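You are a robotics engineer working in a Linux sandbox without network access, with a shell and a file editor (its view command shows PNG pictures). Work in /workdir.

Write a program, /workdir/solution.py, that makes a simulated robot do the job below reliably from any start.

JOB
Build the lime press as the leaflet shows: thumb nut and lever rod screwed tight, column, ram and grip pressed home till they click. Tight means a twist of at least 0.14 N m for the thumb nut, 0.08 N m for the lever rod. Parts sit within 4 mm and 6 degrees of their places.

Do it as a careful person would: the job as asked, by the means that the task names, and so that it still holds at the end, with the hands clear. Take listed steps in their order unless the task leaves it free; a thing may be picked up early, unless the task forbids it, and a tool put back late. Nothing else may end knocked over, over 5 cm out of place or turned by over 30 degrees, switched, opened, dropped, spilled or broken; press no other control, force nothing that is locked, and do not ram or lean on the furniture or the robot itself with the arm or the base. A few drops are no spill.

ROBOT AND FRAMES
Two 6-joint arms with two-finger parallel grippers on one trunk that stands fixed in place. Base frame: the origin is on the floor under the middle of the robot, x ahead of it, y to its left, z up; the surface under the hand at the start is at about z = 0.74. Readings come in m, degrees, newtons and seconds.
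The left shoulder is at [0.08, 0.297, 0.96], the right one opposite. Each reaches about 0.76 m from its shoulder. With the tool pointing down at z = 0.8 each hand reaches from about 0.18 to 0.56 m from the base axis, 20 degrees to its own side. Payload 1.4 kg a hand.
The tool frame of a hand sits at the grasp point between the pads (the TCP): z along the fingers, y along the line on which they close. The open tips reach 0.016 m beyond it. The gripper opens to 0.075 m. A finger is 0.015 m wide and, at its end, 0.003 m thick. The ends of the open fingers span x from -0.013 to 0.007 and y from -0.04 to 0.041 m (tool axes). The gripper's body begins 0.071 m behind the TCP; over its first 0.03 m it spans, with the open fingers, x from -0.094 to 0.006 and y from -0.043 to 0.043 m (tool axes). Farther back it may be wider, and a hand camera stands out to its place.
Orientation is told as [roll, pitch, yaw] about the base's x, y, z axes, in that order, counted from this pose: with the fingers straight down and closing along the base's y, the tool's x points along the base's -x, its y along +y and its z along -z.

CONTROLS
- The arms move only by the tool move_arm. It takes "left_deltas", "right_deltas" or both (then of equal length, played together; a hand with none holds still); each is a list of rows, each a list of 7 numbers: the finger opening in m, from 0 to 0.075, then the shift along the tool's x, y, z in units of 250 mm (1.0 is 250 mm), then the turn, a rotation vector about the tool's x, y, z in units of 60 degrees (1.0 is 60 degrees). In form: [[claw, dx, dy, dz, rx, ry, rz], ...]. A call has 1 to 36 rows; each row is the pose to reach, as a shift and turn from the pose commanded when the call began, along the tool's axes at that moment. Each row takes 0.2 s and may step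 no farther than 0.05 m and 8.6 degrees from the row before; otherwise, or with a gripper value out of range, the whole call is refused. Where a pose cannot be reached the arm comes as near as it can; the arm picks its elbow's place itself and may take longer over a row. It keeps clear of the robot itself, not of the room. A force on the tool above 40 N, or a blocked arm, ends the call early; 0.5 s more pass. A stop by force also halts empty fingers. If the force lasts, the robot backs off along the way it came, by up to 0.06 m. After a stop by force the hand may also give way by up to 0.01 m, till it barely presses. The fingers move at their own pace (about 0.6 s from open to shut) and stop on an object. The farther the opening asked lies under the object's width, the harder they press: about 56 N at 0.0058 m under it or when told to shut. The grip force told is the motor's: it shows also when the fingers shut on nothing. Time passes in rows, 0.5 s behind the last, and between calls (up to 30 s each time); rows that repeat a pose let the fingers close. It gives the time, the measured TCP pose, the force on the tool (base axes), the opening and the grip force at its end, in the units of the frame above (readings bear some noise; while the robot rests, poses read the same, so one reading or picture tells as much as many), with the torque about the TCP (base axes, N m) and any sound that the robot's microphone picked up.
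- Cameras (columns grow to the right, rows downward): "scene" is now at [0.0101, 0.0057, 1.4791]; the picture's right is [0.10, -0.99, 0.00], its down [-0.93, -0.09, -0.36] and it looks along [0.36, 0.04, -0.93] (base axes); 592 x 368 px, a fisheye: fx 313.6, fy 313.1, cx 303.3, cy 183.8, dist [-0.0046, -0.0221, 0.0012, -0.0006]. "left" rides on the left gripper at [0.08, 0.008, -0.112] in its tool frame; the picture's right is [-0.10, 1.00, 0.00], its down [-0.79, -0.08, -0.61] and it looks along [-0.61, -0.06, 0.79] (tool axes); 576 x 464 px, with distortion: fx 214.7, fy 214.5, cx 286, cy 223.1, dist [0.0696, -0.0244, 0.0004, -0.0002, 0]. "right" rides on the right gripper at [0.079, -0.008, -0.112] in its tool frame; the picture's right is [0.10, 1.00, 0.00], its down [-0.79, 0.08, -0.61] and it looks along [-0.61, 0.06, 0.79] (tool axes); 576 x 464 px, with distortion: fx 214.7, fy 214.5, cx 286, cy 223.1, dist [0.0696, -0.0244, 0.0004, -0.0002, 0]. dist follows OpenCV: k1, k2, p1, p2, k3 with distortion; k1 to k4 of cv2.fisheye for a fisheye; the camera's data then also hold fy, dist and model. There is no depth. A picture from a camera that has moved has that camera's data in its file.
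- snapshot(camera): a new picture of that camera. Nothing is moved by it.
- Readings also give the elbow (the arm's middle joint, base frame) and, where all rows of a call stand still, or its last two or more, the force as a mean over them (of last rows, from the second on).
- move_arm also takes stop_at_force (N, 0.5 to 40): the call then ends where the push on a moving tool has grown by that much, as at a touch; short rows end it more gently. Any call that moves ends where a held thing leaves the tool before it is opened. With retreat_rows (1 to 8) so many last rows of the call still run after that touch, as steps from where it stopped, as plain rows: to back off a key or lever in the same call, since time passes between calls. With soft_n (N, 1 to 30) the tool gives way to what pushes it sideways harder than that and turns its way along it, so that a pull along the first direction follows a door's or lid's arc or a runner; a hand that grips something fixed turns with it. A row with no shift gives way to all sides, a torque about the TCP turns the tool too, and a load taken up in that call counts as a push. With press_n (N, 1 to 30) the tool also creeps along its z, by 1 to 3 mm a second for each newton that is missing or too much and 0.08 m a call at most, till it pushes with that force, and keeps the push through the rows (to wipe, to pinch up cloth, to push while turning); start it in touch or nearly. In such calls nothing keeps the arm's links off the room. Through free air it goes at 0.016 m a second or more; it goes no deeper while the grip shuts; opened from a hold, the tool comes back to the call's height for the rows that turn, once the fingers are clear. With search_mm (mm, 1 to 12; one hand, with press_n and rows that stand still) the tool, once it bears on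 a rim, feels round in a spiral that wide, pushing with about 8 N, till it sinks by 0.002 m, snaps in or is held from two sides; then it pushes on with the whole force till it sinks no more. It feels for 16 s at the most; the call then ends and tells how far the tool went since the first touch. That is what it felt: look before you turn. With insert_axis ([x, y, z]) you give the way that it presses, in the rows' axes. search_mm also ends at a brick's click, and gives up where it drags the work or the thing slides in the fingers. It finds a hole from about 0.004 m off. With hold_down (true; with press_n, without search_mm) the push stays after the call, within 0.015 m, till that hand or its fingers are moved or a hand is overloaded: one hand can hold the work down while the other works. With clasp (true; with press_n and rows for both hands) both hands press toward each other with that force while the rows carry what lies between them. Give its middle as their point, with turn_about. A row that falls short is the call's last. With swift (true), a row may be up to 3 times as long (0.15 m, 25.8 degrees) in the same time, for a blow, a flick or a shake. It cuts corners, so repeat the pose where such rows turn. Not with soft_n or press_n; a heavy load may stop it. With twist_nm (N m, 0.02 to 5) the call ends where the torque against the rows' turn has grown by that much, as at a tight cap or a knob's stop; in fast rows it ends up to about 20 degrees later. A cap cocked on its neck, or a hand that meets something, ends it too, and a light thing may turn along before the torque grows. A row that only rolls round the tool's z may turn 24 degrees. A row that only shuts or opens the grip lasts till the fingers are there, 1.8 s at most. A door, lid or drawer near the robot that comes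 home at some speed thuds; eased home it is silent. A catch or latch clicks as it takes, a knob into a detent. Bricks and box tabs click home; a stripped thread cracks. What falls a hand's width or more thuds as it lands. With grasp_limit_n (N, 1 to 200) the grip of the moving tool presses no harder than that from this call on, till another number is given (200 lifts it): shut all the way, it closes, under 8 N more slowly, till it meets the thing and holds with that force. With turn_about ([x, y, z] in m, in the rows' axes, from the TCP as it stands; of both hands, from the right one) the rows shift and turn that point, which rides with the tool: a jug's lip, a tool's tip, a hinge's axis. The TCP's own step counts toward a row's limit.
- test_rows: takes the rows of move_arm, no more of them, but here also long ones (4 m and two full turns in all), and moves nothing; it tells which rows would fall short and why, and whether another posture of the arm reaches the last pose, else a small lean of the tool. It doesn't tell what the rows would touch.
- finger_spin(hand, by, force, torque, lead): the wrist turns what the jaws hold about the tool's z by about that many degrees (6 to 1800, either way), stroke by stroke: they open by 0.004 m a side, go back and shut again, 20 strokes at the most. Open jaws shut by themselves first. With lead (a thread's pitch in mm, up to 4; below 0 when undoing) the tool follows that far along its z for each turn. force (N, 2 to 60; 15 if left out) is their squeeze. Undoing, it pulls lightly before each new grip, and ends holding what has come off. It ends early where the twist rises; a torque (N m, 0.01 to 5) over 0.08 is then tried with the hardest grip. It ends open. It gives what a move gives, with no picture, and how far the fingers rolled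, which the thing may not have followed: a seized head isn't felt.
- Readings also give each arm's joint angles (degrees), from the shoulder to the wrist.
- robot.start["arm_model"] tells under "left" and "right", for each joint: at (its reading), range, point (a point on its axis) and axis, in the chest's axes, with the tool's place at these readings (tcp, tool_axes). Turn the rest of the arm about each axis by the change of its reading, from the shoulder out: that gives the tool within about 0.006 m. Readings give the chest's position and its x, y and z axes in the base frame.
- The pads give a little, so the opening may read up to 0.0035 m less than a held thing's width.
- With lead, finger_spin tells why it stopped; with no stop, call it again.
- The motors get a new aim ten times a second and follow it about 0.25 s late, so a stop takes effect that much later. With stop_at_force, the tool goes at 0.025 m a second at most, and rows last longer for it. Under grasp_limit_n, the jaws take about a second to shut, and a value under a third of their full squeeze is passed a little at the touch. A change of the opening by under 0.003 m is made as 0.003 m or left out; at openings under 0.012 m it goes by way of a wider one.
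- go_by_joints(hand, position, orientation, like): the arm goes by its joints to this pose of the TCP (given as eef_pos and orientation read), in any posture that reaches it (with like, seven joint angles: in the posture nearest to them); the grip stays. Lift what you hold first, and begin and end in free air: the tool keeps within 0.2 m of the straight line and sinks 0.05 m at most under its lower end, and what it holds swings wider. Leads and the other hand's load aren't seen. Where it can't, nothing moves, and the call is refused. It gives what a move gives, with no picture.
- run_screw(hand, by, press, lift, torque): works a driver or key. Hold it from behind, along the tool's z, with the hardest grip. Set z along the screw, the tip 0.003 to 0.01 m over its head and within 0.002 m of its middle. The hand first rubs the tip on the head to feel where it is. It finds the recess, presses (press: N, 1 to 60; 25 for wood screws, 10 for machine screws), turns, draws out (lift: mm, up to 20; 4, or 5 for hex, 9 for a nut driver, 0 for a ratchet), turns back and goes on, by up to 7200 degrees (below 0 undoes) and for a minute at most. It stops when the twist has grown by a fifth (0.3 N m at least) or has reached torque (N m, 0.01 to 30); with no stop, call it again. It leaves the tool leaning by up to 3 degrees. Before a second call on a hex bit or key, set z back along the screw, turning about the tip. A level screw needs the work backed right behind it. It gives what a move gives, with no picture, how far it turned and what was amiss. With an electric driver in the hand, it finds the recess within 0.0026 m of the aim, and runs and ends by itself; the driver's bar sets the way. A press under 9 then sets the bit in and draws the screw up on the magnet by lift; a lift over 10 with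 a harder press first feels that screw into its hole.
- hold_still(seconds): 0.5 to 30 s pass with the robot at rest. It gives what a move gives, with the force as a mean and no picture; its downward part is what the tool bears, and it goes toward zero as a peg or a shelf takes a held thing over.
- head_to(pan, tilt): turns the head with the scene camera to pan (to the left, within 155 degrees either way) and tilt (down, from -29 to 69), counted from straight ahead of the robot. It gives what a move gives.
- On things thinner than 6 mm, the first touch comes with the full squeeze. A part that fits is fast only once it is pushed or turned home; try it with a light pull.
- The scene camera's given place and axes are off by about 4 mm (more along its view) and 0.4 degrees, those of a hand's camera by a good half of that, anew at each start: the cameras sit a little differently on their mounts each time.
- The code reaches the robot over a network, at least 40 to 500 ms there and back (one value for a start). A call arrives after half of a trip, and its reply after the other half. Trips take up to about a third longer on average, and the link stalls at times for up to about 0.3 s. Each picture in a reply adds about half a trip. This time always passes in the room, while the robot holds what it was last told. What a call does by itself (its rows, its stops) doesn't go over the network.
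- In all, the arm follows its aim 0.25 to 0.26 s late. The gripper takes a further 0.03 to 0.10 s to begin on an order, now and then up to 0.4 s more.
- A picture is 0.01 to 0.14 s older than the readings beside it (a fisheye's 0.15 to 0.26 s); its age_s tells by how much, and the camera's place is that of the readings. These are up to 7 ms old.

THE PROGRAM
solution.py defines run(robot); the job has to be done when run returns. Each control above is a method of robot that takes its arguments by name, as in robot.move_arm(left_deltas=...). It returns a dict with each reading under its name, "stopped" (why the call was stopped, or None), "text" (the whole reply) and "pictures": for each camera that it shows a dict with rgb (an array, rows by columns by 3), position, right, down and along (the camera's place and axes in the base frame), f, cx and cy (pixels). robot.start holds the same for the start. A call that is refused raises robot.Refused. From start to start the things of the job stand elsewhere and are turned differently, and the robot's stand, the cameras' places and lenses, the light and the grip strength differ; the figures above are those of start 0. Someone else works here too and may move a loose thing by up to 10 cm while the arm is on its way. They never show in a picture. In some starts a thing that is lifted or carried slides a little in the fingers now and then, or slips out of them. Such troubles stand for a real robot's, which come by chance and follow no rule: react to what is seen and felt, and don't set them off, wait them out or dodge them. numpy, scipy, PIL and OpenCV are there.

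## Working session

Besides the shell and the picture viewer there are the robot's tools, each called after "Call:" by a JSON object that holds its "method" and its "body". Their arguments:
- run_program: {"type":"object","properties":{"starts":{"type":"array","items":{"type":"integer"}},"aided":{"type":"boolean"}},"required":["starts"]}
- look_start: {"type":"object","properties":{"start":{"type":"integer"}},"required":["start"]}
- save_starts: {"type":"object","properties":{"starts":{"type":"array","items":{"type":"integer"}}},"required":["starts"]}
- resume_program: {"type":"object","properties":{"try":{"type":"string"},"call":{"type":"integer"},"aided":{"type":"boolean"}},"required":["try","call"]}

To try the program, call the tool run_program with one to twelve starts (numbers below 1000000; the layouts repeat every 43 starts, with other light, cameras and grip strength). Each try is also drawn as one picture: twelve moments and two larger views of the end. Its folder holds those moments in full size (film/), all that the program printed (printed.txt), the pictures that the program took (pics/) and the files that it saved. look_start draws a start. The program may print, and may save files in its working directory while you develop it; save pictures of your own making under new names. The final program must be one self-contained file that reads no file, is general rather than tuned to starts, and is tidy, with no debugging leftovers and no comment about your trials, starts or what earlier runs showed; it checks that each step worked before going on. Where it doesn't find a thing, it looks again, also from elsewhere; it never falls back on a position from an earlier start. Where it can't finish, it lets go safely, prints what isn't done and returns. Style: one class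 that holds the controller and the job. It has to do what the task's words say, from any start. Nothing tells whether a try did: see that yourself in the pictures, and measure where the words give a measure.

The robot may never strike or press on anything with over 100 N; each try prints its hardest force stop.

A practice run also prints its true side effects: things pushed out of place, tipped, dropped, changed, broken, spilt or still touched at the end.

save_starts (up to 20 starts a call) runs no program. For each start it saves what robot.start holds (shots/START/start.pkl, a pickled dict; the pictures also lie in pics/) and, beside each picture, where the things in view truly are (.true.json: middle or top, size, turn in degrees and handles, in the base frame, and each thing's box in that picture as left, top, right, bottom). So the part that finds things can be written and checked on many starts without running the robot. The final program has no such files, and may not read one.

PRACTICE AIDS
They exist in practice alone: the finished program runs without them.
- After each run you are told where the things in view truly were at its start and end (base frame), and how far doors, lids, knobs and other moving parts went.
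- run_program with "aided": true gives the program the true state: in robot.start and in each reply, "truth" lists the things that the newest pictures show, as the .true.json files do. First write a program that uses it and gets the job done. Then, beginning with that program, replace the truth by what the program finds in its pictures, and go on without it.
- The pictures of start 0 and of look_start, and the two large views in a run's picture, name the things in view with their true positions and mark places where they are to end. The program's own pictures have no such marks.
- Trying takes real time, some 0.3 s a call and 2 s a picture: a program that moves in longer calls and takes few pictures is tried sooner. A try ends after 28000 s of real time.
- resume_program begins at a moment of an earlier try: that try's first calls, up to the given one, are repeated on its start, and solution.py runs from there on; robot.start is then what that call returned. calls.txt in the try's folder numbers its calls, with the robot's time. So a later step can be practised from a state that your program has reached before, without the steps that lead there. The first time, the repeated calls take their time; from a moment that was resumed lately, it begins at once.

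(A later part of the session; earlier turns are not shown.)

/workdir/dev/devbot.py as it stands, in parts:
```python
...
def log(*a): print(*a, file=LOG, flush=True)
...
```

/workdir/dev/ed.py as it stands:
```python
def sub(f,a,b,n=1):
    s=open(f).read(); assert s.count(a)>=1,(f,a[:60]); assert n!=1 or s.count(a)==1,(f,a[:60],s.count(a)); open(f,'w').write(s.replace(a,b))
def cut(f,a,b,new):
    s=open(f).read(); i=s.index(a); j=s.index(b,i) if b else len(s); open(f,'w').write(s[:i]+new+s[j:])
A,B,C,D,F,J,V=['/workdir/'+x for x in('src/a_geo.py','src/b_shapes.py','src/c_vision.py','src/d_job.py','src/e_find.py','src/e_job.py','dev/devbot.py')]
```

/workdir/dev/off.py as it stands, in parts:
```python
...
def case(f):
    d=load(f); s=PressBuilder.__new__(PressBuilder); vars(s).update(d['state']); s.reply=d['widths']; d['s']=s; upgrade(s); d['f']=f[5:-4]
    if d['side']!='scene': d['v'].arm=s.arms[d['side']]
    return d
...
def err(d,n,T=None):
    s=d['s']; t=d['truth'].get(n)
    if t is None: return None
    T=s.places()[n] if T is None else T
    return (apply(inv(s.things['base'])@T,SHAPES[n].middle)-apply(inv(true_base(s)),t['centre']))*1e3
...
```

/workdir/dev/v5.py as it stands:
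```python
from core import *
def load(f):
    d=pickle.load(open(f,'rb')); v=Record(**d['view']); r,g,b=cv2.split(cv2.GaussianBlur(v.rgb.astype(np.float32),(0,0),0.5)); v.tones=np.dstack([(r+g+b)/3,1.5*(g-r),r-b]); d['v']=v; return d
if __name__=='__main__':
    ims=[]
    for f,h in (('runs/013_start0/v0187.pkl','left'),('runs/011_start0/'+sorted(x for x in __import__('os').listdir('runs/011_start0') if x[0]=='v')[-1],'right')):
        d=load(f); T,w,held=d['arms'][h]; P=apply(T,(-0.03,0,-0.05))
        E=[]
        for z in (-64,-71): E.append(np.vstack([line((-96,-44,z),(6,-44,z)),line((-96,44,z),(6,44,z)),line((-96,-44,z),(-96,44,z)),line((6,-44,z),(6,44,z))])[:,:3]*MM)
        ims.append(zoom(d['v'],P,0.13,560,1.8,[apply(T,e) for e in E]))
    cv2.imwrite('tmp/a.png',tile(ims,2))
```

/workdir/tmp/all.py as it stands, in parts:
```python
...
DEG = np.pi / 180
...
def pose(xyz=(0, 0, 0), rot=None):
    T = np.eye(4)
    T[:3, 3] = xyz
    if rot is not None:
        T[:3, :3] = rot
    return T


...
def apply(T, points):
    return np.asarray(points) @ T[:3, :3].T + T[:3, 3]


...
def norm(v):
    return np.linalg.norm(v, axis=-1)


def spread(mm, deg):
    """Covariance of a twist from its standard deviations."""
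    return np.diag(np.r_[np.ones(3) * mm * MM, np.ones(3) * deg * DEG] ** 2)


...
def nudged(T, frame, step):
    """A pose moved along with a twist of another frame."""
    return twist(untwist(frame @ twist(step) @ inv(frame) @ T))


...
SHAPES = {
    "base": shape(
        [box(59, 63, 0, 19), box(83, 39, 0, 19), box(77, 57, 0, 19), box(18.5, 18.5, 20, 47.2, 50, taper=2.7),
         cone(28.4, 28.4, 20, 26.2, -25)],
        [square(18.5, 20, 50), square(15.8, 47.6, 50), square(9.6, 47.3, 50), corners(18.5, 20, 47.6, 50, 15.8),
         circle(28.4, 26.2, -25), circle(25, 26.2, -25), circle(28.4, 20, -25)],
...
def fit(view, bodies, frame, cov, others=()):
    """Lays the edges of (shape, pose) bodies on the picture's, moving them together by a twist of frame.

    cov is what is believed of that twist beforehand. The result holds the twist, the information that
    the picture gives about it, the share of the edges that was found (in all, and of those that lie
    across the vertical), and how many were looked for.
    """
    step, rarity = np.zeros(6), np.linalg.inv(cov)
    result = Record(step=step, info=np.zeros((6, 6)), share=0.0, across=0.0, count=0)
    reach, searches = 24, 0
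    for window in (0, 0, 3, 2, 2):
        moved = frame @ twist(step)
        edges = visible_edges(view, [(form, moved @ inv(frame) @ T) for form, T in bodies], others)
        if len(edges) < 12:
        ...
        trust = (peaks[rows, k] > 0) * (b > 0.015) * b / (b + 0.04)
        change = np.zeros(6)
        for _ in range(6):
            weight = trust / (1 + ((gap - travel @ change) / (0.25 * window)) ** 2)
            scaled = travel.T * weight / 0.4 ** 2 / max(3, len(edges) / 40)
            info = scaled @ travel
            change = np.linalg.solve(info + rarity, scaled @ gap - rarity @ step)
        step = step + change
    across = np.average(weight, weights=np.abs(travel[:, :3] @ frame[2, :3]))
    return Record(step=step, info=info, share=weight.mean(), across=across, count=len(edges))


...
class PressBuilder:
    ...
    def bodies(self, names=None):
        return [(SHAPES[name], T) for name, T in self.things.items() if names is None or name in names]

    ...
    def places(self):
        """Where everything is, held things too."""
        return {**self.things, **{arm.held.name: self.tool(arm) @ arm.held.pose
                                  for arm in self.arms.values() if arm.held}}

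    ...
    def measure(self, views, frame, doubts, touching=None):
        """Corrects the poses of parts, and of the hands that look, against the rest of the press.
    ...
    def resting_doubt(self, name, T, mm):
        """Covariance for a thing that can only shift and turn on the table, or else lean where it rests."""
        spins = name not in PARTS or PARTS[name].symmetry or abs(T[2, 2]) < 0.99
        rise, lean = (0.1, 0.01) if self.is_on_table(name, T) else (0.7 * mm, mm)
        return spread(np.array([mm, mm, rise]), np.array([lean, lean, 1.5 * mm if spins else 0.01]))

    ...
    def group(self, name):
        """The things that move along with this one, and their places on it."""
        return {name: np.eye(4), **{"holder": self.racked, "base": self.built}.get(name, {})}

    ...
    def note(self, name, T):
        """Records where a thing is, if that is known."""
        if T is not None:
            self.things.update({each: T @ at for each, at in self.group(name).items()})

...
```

View /workdir/tmp/a.png

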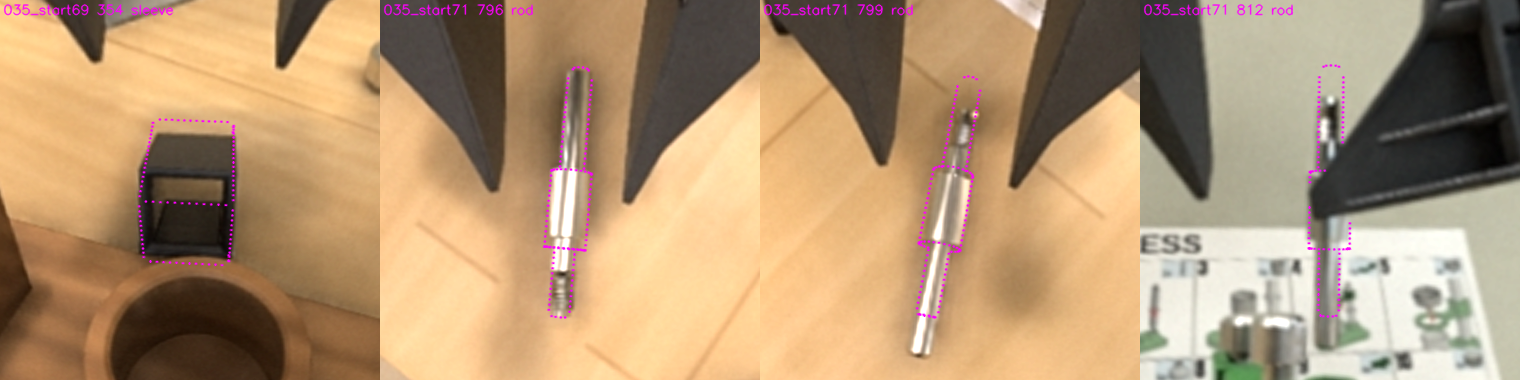

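```bash
cd /workdir/dev && export OMP_NUM_THREADS=1 OPENBLAS_NUM_THREADS=1; cat > e45.py <<'E'
from ed import *
sub(C,'across the vertical), and','across the first body\'s axis), and')
sub(C,'travel[:, :3] @ frame[2, :3]))','travel[:, :3] @ frame[:3, :3].T @ bodies[0][1][:3, 2]))')
E
python3 e45.py; cd ..; cat > dev/r30.py <<'E'
"""end-for-end discrimination in sight_part"""
from off import *
import re
for run in sorted(glob.glob('runs/03[0-5]*')):
    for m in re.finditer(r'part (\d+) (rod|ram) .*P[0-9/]* [a-z0-9/]* P',open(run+'/log.txt').read()):
        d=case(f'{run}/v{int(m.group(1)):04d}.pkl'); s=d['s']; name=m.group(2); T=s.things[name]; frame=pose(apply(T,SHAPES[name].middle)); out=[]
        doubts={name:s.resting_doubt(name,T,4)+spread(np.array([0,0,1.5]),0.3)}
        for turn in (0,180):
            s.note(name,nudged(T,frame,np.r_[np.zeros(5),turn*DEG])); r=s.measure([d['v']],frame,doubts); f=r.fits[name][0]; P=r.places[name]
            out.append('az %4.0f sh %.2f ac %.2f e%2.0f'%(np.arctan2(P[1,2],P[0,2])/DEG,f.share,f.across,norm(err(d,name,P))))
        print(run[5:],m.group(1),name,d['truth'][name]['yaw'],' | '.join(out))
E
python3 dev/r30.py
```

```text
033_start129 904 ram -81.0 az -134 sh 0.52 ac 0.60 e 1 | az   45 sh 0.32 ac 0.24 e 2
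033_start139 720 ram 65.0 az  -24 sh 0.45 ac 0.39 e 2 | az  155 sh 0.25 ac 0.21 e 2
033_start139 751 ram 30.0 az  -61 sh 0.34 ac 0.33 e 2 | az  122 sh 0.37 ac 0.30 e 7
033_start139 753 ram 30.0 az  122 sh 0.26 ac 0.30 e 7 | az  -59 sh 0.38 ac 0.42 e 3
033_start139 755 ram 30.0 az  -59 sh 0.39 ac 0.38 e 5 | az  122 sh 0.42 ac 0.33 e12
033_start139 757 ram 30.0 az  121 sh 0.31 ac 0.26 e13 | az  -59 sh 0.35 ac 0.27 e 8
033_start139 759 ram 30.0 az  -59 sh 0.34 ac 0.30 e 9 | az  121 sh 0.35 ac 0.31 e16
033_start139 761 ram 30.0 az  121 sh 0.24 ac 0.28 e16 | az  -59 sh 0.38 ac 0.29 e10
033_start139 764 ram 30.0 az  -59 sh 0.39 ac 0.27 e13 | az  124 sh 0.32 ac 0.29 e 9
033_start139 785 ram -33.0 az -122 sh 0.34 ac 0.28 e 5 | az   58 sh 0.32 ac 0.25 e 8
033_start139 815 ram 85.0 az    1 sh 0.41 ac 0.34 e 2 | az -180 sh 0.26 ac 0.23 e 3
033_start144 694 rod -70.0 az -159 sh 0.40 ac 0.33 e 2 | az   21 sh 0.37 ac 0.25 e 7
033_start144 719 rod -178.0 az   92 sh 0.41 ac 0.43 e 2 | az  -89 sh 0.42 ac 0.35 e15
033_start144 722 rod -178.0 az  -89 sh 0.50 ac 0.42 e14 | az   91 sh 0.35 ac 0.25 e12
033_start144 865 rod -180.0 az   90 sh 0.43 ac 0.46 e 1 | az  -87 sh 0.36 ac 0.17 e 3
035_start65 882 ram 46.0 az  -91 sh 0.39 ac 0.09 e105 | az   89 sh 0.38 ac 0.13 e97
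035_start65 911 ram 46.0 az  -74 sh 0.45 ac 0.46 e18 | az  105 sh 0.44 ac 0.27 e16
035_start65 936 ram 170.0 az  -76 sh 0.50 ac 0.49 e 2 | az  105 sh 0.43 ac 0.34 e 7
035_start71 796 rod 31.0 az  121 sh 0.43 ac 0.41 e 1 | az  -59 sh 0.44 ac 0.45 e15
035_start71 799 rod 31.0 az  -59 sh 0.43 ac 0.41 e14 | az  123 sh 0.38 ac 0.24 e12
035_start73 810 rod 141.0 az   53 sh 0.36 ac 0.18 e 7 | az -126 sh 0.33 ac 0.28 e13
035_start73 831 rod 119.0 az   30 sh 0.39 ac 0.44 e 2 | az -150 sh 0.42 ac 0.40 e15
035_start73 834 rod 119.0 az -151 sh 0.39 ac 0.31 e14 | az   30 sh 0.36 ac 0.17 e13
035_start73 1279 rod 118.0 az   30 sh 0.45 ac 0.51 e 2 | az -149 sh 0.32 ac 0.21 e 4
```

```bash
cd /workdir && ls && ls dev | head -100 && wc -l src/*.py && cat dev/build.sh && cat dev/ed.py
```

```text
__pycache__
bak
dev
pics
runs
shots
solution.py
src
start0
tmp
build.sh
core.py
devbot.py
e1.py
e2.py
e3.py
e31.py
e32.py
e33.py
e34.py
e35.py
e36.py
e37.py
e38.py
e39.py
e4.py
e40.py
e41.py
e42.py
e43.py
e44.py
e45.py
e5.py
e6.py
e7.py
e_tmp.py
ed.py
g1.py
g2.py
g3.py
g4.py
g5.py
g6.py
g7.py
g8.py
g9.py
geo.py
h1.py
h2.py
h3.py
h4.py
k1.py
k2.py
k3.py
k4.py
k5.py
k6.py
k7.py
kin.py
lathe.py
lg.sh
lib0.py
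m2.py
m3.py
m4.py
m5.py
m_base.py
m_base2.py
m_hold.py
m_parts.py
mc.py
mc2.py
mc3.py
metro.py
off.py
p1.py
p2.py
p3.py
p4.py
p5.py
r1.py
r10.py
r11.py
r12.py
r13.py
r14.py
r15.py
r16.py
r17.py
r18.py
r19.py
r2.py
r20.py
r21.py
r22.py
r23.py
r24.py
r25.py
r26.py
r27.py
r28.py
r29.py
r3.py
r30.py
r4.py
r5.py
r6.py
r7.py
r8.py
r9.py
   181 src/a_geo.py
   312 src/b_shapes.py
   316 src/c_vision.py
   504 src/d_job.py
   218 src/e_find.py
   661 src/e_job.py
     4 src/z_run.py
  2196 total
#!/bin/bash
# build.sh experiment.py [state.pkl]
cd /workdir; cat src/[a-z]_*.py dev/devbot.py > solution.py
if [ -n "$2" ]; then n=$(basename $2 .pkl | sed 's/.*_//'); echo "BLOB='$(base64 -w0 $2)'; CALL=$n" >> solution.py; else echo "BLOB=None" >> solution.py; fi
cat $1 >> solution.py; python3 -m py_compile solution.py
def sub(f,a,b,n=1):
    s=open(f).read(); assert s.count(a)>=1,(f,a[:60]); assert n!=1 or s.count(a)==1,(f,a[:60],s.count(a)); open(f,'w').write(s.replace(a,b))
def cut(f,a,b,new):
    s=open(f).read(); i=s.index(a); j=s.index(b,i) if b else len(s); open(f,'w').write(s[:i]+new+s[j:])
A,B,C,D,F,J,V=['/workdir/'+x for x in('src/a_geo.py','src/b_shapes.py','src/c_vision.py','src/d_job.py','src/e_find.py','src/e_job.py','dev/devbot.py')]
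```

```bash
cd /workdir && cat src/e_find.py
```

```text
    # -------------------------------------------------------------- finding things

    def overview(self, pan=0):
        """A picture of the table from the head, with the arms blocked out."""
        if abs(self.reply["head pan, tilt"] - np.array([pan, 58])).max() > 1:
            self.take_reply(self.robot.head_to(pan=pan, tilt=58))
            self.take_reply(self.robot.hold_still(seconds=0.5))
        view = make_view(self.robot.snapshot(camera="scene")["pictures"]["scene"])
        for arm in self.arms.values():
            block_out_hand(view, self.tool(arm), self.width(arm))
        return view

    def traces(self, view, name):
        """The open table in a picture, and the patches of a thing's material on it that nothing else explains."""
        known, material = set(self.things) - set(self.group(name)) - self.lost, MATERIAL[name]
        shown = open_table(view, self.bench, [*self.bodies(known), (TRUNK, np.eye(4))])
        if shown.mean() < 0.03:
            return 0 * shown, []
        masks = materials(view, self.bench)
        if name in self.handled:
            distinct = masks[material] & ((material != "steel") | ~masks["black"])
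            shown |= distinct & open_table(view, self.bench,
                                           [*self.bodies(known - BACKDROPS[material]), (TRUNK, np.eye(4))])
        return shown, patches(masks[material] & shown)

    def stands(self, name):
        """The things that a fallen part may rest against."""
        return self.bodies({"base", "holder"} - self.lost if name in PARTS else ())

    def is_on_table(self, name, T):
        """Whether a thing at this pose rests on nothing but the table."""
        points = apply(T, SHAPES[name].skin)
        return points[:, 2].min() < TABLE + 7 * MM and least_gap(points[None], 0, self.stands(name))[0] > 4 * MM

    def guesses(self, view, name):
        """The poses in which a thing best explains its traces; if it was handled, toppled ones too."""
        form, symmetry = SHAPES[name], PARTS[name].symmetry if name in PARTS else 1
        rests = resting_poses(form, symmetry)
        usual = rests[name == "grip"]
        rests = rests if name in self.handled else [usual]
        (shown, traces), found = self.traces(view, name), []
        for patch, rest in itertools.product(traces, rests):
            span = 360 if abs(rest[2, 2]) < 0.99 else 360 // symmetry if symmetry else 1
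            odds = UPTURNED.get(name, 0) * (rest[2, 2] < -0.5) - 0.1 * (rest is not usual)
            trials = [(*overlay(view, patch, shown, form, upright(0, 0, 0, yaw * DEG) @ rest, MATERIAL[name]), yaw)
                      for yaw in range(0, span, 10)]
            for _ in range(3 if rest is usual else 12):
                overlap, T, yaw = max(trials, key=lambda trial: trial[0], default=(0, None, 0))
                if overlap + odds > 0.25 and (name != "holder" or T[:3, 0] @ (T - self.bench)[:3, 3] > 0):
                    found.append(Record(overlap=overlap + odds, odds=odds, pose=T))
                    leaning = propped(form, T, view.pose[:3, 3], self.stands(name)) if name in self.handled else None
                    if leaning is not None:
                        found.append(Record(overlap=overlap + odds, odds=odds - 0.1, pose=leaning))
                trials = [trial for trial in trials if abs(wrap(trial[2] - yaw, span)) > 25]
        return sorted(found, key=lambda guess: -guess.overlap)[:12 * len(rests)]

    def resting_doubt(self, name, T, mm):
        """Covariance for a thing that can only shift and turn on the table, or else lean where it rests."""
        spins = name not in PARTS or PARTS[name].symmetry or abs(T[2, 2]) < 0.99
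        rise, lean = (0.1, 0.01) if self.is_on_table(name, T) else (0.7 * mm, mm)
        return spread(np.array([mm, mm, rise]), np.array([lean, lean, 1.5 * mm if spins else 0.01]))

    def confirm(self, name, T, views):
        """Refines a pose in the hand pictures that show it best; gives it with the share of its edges found."""
        form, others = SHAPES[name], self.bodies(set(self.things) - set(self.group(name)))
        rays = [view.pose[:3, 3] - apply(T, form.middle) for view in views]
        worth = [len(visible_edges(view, [(form, T)], others)) * abs(ray[2]) ** 0.5 / norm(ray) ** 1.5
                 for view, ray in zip(views, rays)]
        cov, shares = self.resting_doubt(name, T, 6), []
        for k in np.argsort(worth)[::-1][:4]:
            frame, prior = pose(apply(T, form.middle)), cov + spread(1.3, 0.1)
            bodies = [(SHAPES[each], T @ at) for each, at in self.group(name).items()]
            seen = fit(views[k], bodies, frame, prior, others)
            if seen.count >= 30:
                gain = cov @ np.linalg.inv(prior)
                T = nudged(T, frame, gain @ seen.step)
                cov = cov - gain @ (prior - np.linalg.inv(seen.info + np.linalg.inv(prior))) @ gain.T
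                shares.append(seen.share)
        return Record(pose=T, share=sum(shares) / max(len(shares), min(2, len(views))))

    def best_guess(self, name, guesses, views):
        """The guess that edges and traces in the hand pictures bear out best; its pose is None if none is good."""
        best, form, material = Record(score=0.6, pose=None, sure=False), SHAPES[name], MATERIAL[name]
        traces = [(view, *self.traces(view, name)) for view in views]
        for guess in guesses if views else ():
            seen = self.confirm(name, guess.pose, views)
            cover = np.clip(coverage(traces, form, seen.pose, material), min(guess.overlap, 0.6), 0.9)
            seen.score = seen.share + 0.5 * cover + 0.3 * guess.odds
            seen.sure = seen.share + 0.5 * cover > SURE[material]
            points = apply(seen.pose, form.skin)
            gap = points[:, 2].min() - TABLE
            if gap < 7 * MM:
                gap = min(gap, least_gap(points[None], 0, self.stands(name))[0])
            if seen.score > best.score and seen.share > 0.22 and cover > 0.35 and gap > -5 * MM:
                best = seen
        return best

    def group(self, name):
        """The things that move along with this one, and their places on it."""
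        return {name: np.eye(4), **{"holder": self.racked, "base": self.built}.get(name, {})}

    def carrier(self, name):
        return "holder" if name in self.racked else name

    def lose(self, name, why):
        """Notes that a thing has to be searched for; gives the trouble to raise."""
        self.lost.add(self.carrier(name))
        return Trouble(why)

    def note(self, name, T):
        """Records where a thing is, if that is known."""
        if T is not None:
            self.things.update({each: T @ at for each, at in self.group(name).items()})

    def survey(self):
        """Finds the base, calibrates both arms on it and finds all the parts."""
        for arm in self.arms.values():
            self.find_fingers(arm, self.robot.start["pictures"][arm.side])
            self.anchor(arm)
            self.slide(arm, tool_pose((*self.tool(arm)[:2, 3], 1.05), 0, 30 * DEG), 0.03)
        for arm in self.arms.values():
            self.park(arm)
        for pan in (0, 15, -15):
            view = self.overview(pan)
            base = find_base(view)
            if base is not None:
                break
        else:
            raise Trouble("the base is nowhere to be seen")
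        self.bench = self.things["base"] = base
        self.note("leaflet", find_leaflet(view, base))
        for guess in self.guesses(view, "holder")[:1]:
            self.note("holder", guess.pose)
        self.clutter, pictures = [(NEIGHBOURS, base), (shape([box(400, 450, 0, 40, 140, 40)]), base)], []
        for arm in self.arms.values():
            pictures += self.calibrate(arm)
            self.park(arm)
        view = self.overview(pan)
        for name in LOOSE:
            best = self.best_guess(name, self.guesses(view, name), pictures)
            self.note(name, best.pose)
            if not best.sure:
                self.persist(self.search, name)
        self.clutter.pop()

    def peek(self, point):
        """Pictures of a point from each free hand that gets there."""
        views = []
        for arm in (arm for arm in self.arms.values() if not arm.held):
            choices = self.viewpoints(arm, point, (0.24, 0.3, 0.38), (-15, 0, 15, 30, 45, 60))
            eyes = (self.tool(arm, choices) @ arm.mount)[:, :3, 3] - point if len(choices) else np.zeros((0, 3))
            for k in np.argsort(-eyes[:, 2] / norm(eyes) ** 2)[:3]:
                try:
                    arm.opening = OPEN
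                    self.travel(arm, self.tool(arm, choices[k]))
                except Trouble:
                    continue
                views.append(self.look(arm))
                self.park(arm)
                break
        return views

    def haunts(self, name, unlikely):
        """Where a lost thing may be apart from the bare table: at its last place, in the holder or in its seat."""
        places = [self.things[name]] if name in self.things else []
        if name in IN_HOLDER:
            places.append(self.things["holder"] @ IN_HOLDER[name])
        if unlikely and name in PARTS and len(self.built) == list(PARTS).index(name):
            places.append(self.dropped_in(name))
        return [Record(overlap=0.4 if self.is_on_table(name, T) else 0.55, odds=0, pose=T) for T in places]

    def search(self, name):
        """Looks for a thing from the head, then from near by at each likely spot, and at last all over the table."""
        for arm in self.arms.values():
            self.park(arm)
        best, middle = self.best_guess(name, [], []), SHAPES[name].middle
        for pan in (0, 12, -12):
            guesses, spots = self.guesses(self.overview(pan), name), []
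            guesses = sorted(guesses + self.haunts(name, pan != 0), key=lambda guess: -guess.overlap)
            sweep = apply(self.bench, [(x, 0.3 * np.sign(pan), 0) for x in (0.12, -0.1)])
            for k, spot in enumerate([*(apply(guess.pose, middle) for guess in guesses), *sweep]):
                if best.sure or len(spots) > 5 or k >= len(guesses) and best.pose is not None:
                    break
                if any(norm(spot - other) < 0.08 for other in spots):
                    continue
                spots.append(spot)
                views = self.peek(spot)
                near = guesses + [guess for view in views for guess in self.guesses(view, name)]
                near = [guess for guess in near if norm(apply(guess.pose, middle) - spot) < 0.18]
                best = max(best, self.best_guess(name, near, views), key=lambda guess: guess.score)
            if best.pose is not None:
                break
        else:
            self.lost |= {each for each in LOOSE if MATERIAL[each] == MATERIAL[name]} - set(self.built)
            raise Trouble(f"the {name} is nowhere to be seen")
        self.note(name, best.pose)
        self.lost.discard(name)
        if name in IN_HOLDER and norm((self.things["holder"] @ IN_HOLDER[name] - best.pose)[:3, 3]) < 0.012:
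            self.racked[name] = inv(self.things["holder"]) @ best.pose

    def sight_part(self, arm, name):
        """Measures a resting part, and the hand against it, from close by."""
        view, loose = self.look(arm), self.carrier(name)
        T, tries = self.things[loose], []
        frame = pose(apply(T, SHAPES[loose].middle))
        doubts = {loose: self.resting_doubt(loose, T, 4) + spread(np.array([0, 0, 1.5]), 0.3)}
        play = spread(np.array([1, 1, 0.3]), 1.5 if name in self.handled else 0.3)
        doubts.setdefault(name, carried(play, inv(frame) @ self.things[name]))
        for turn in (0, 30, -30) if name == "sleeve" else (0, 180) if tilt_of(T) > 1 else (0,):
            self.note(loose, nudged(T, frame, np.r_[np.zeros(5), turn * DEG]))
            tries.append(self.measure([view], frame, doubts))
        self.note(loose, T)
        witness = loose if tries[0].fits[loose][0].count > 60 else name
        seen = max(tries, key=lambda seen: seen.fits[witness][0].share)
        if seen.fits[witness][0].share < RECOGNISED[MATERIAL[witness]]:
            raise self.lose(name, f"the {loose} is not where it was")
        self.believe(seen.places)
```

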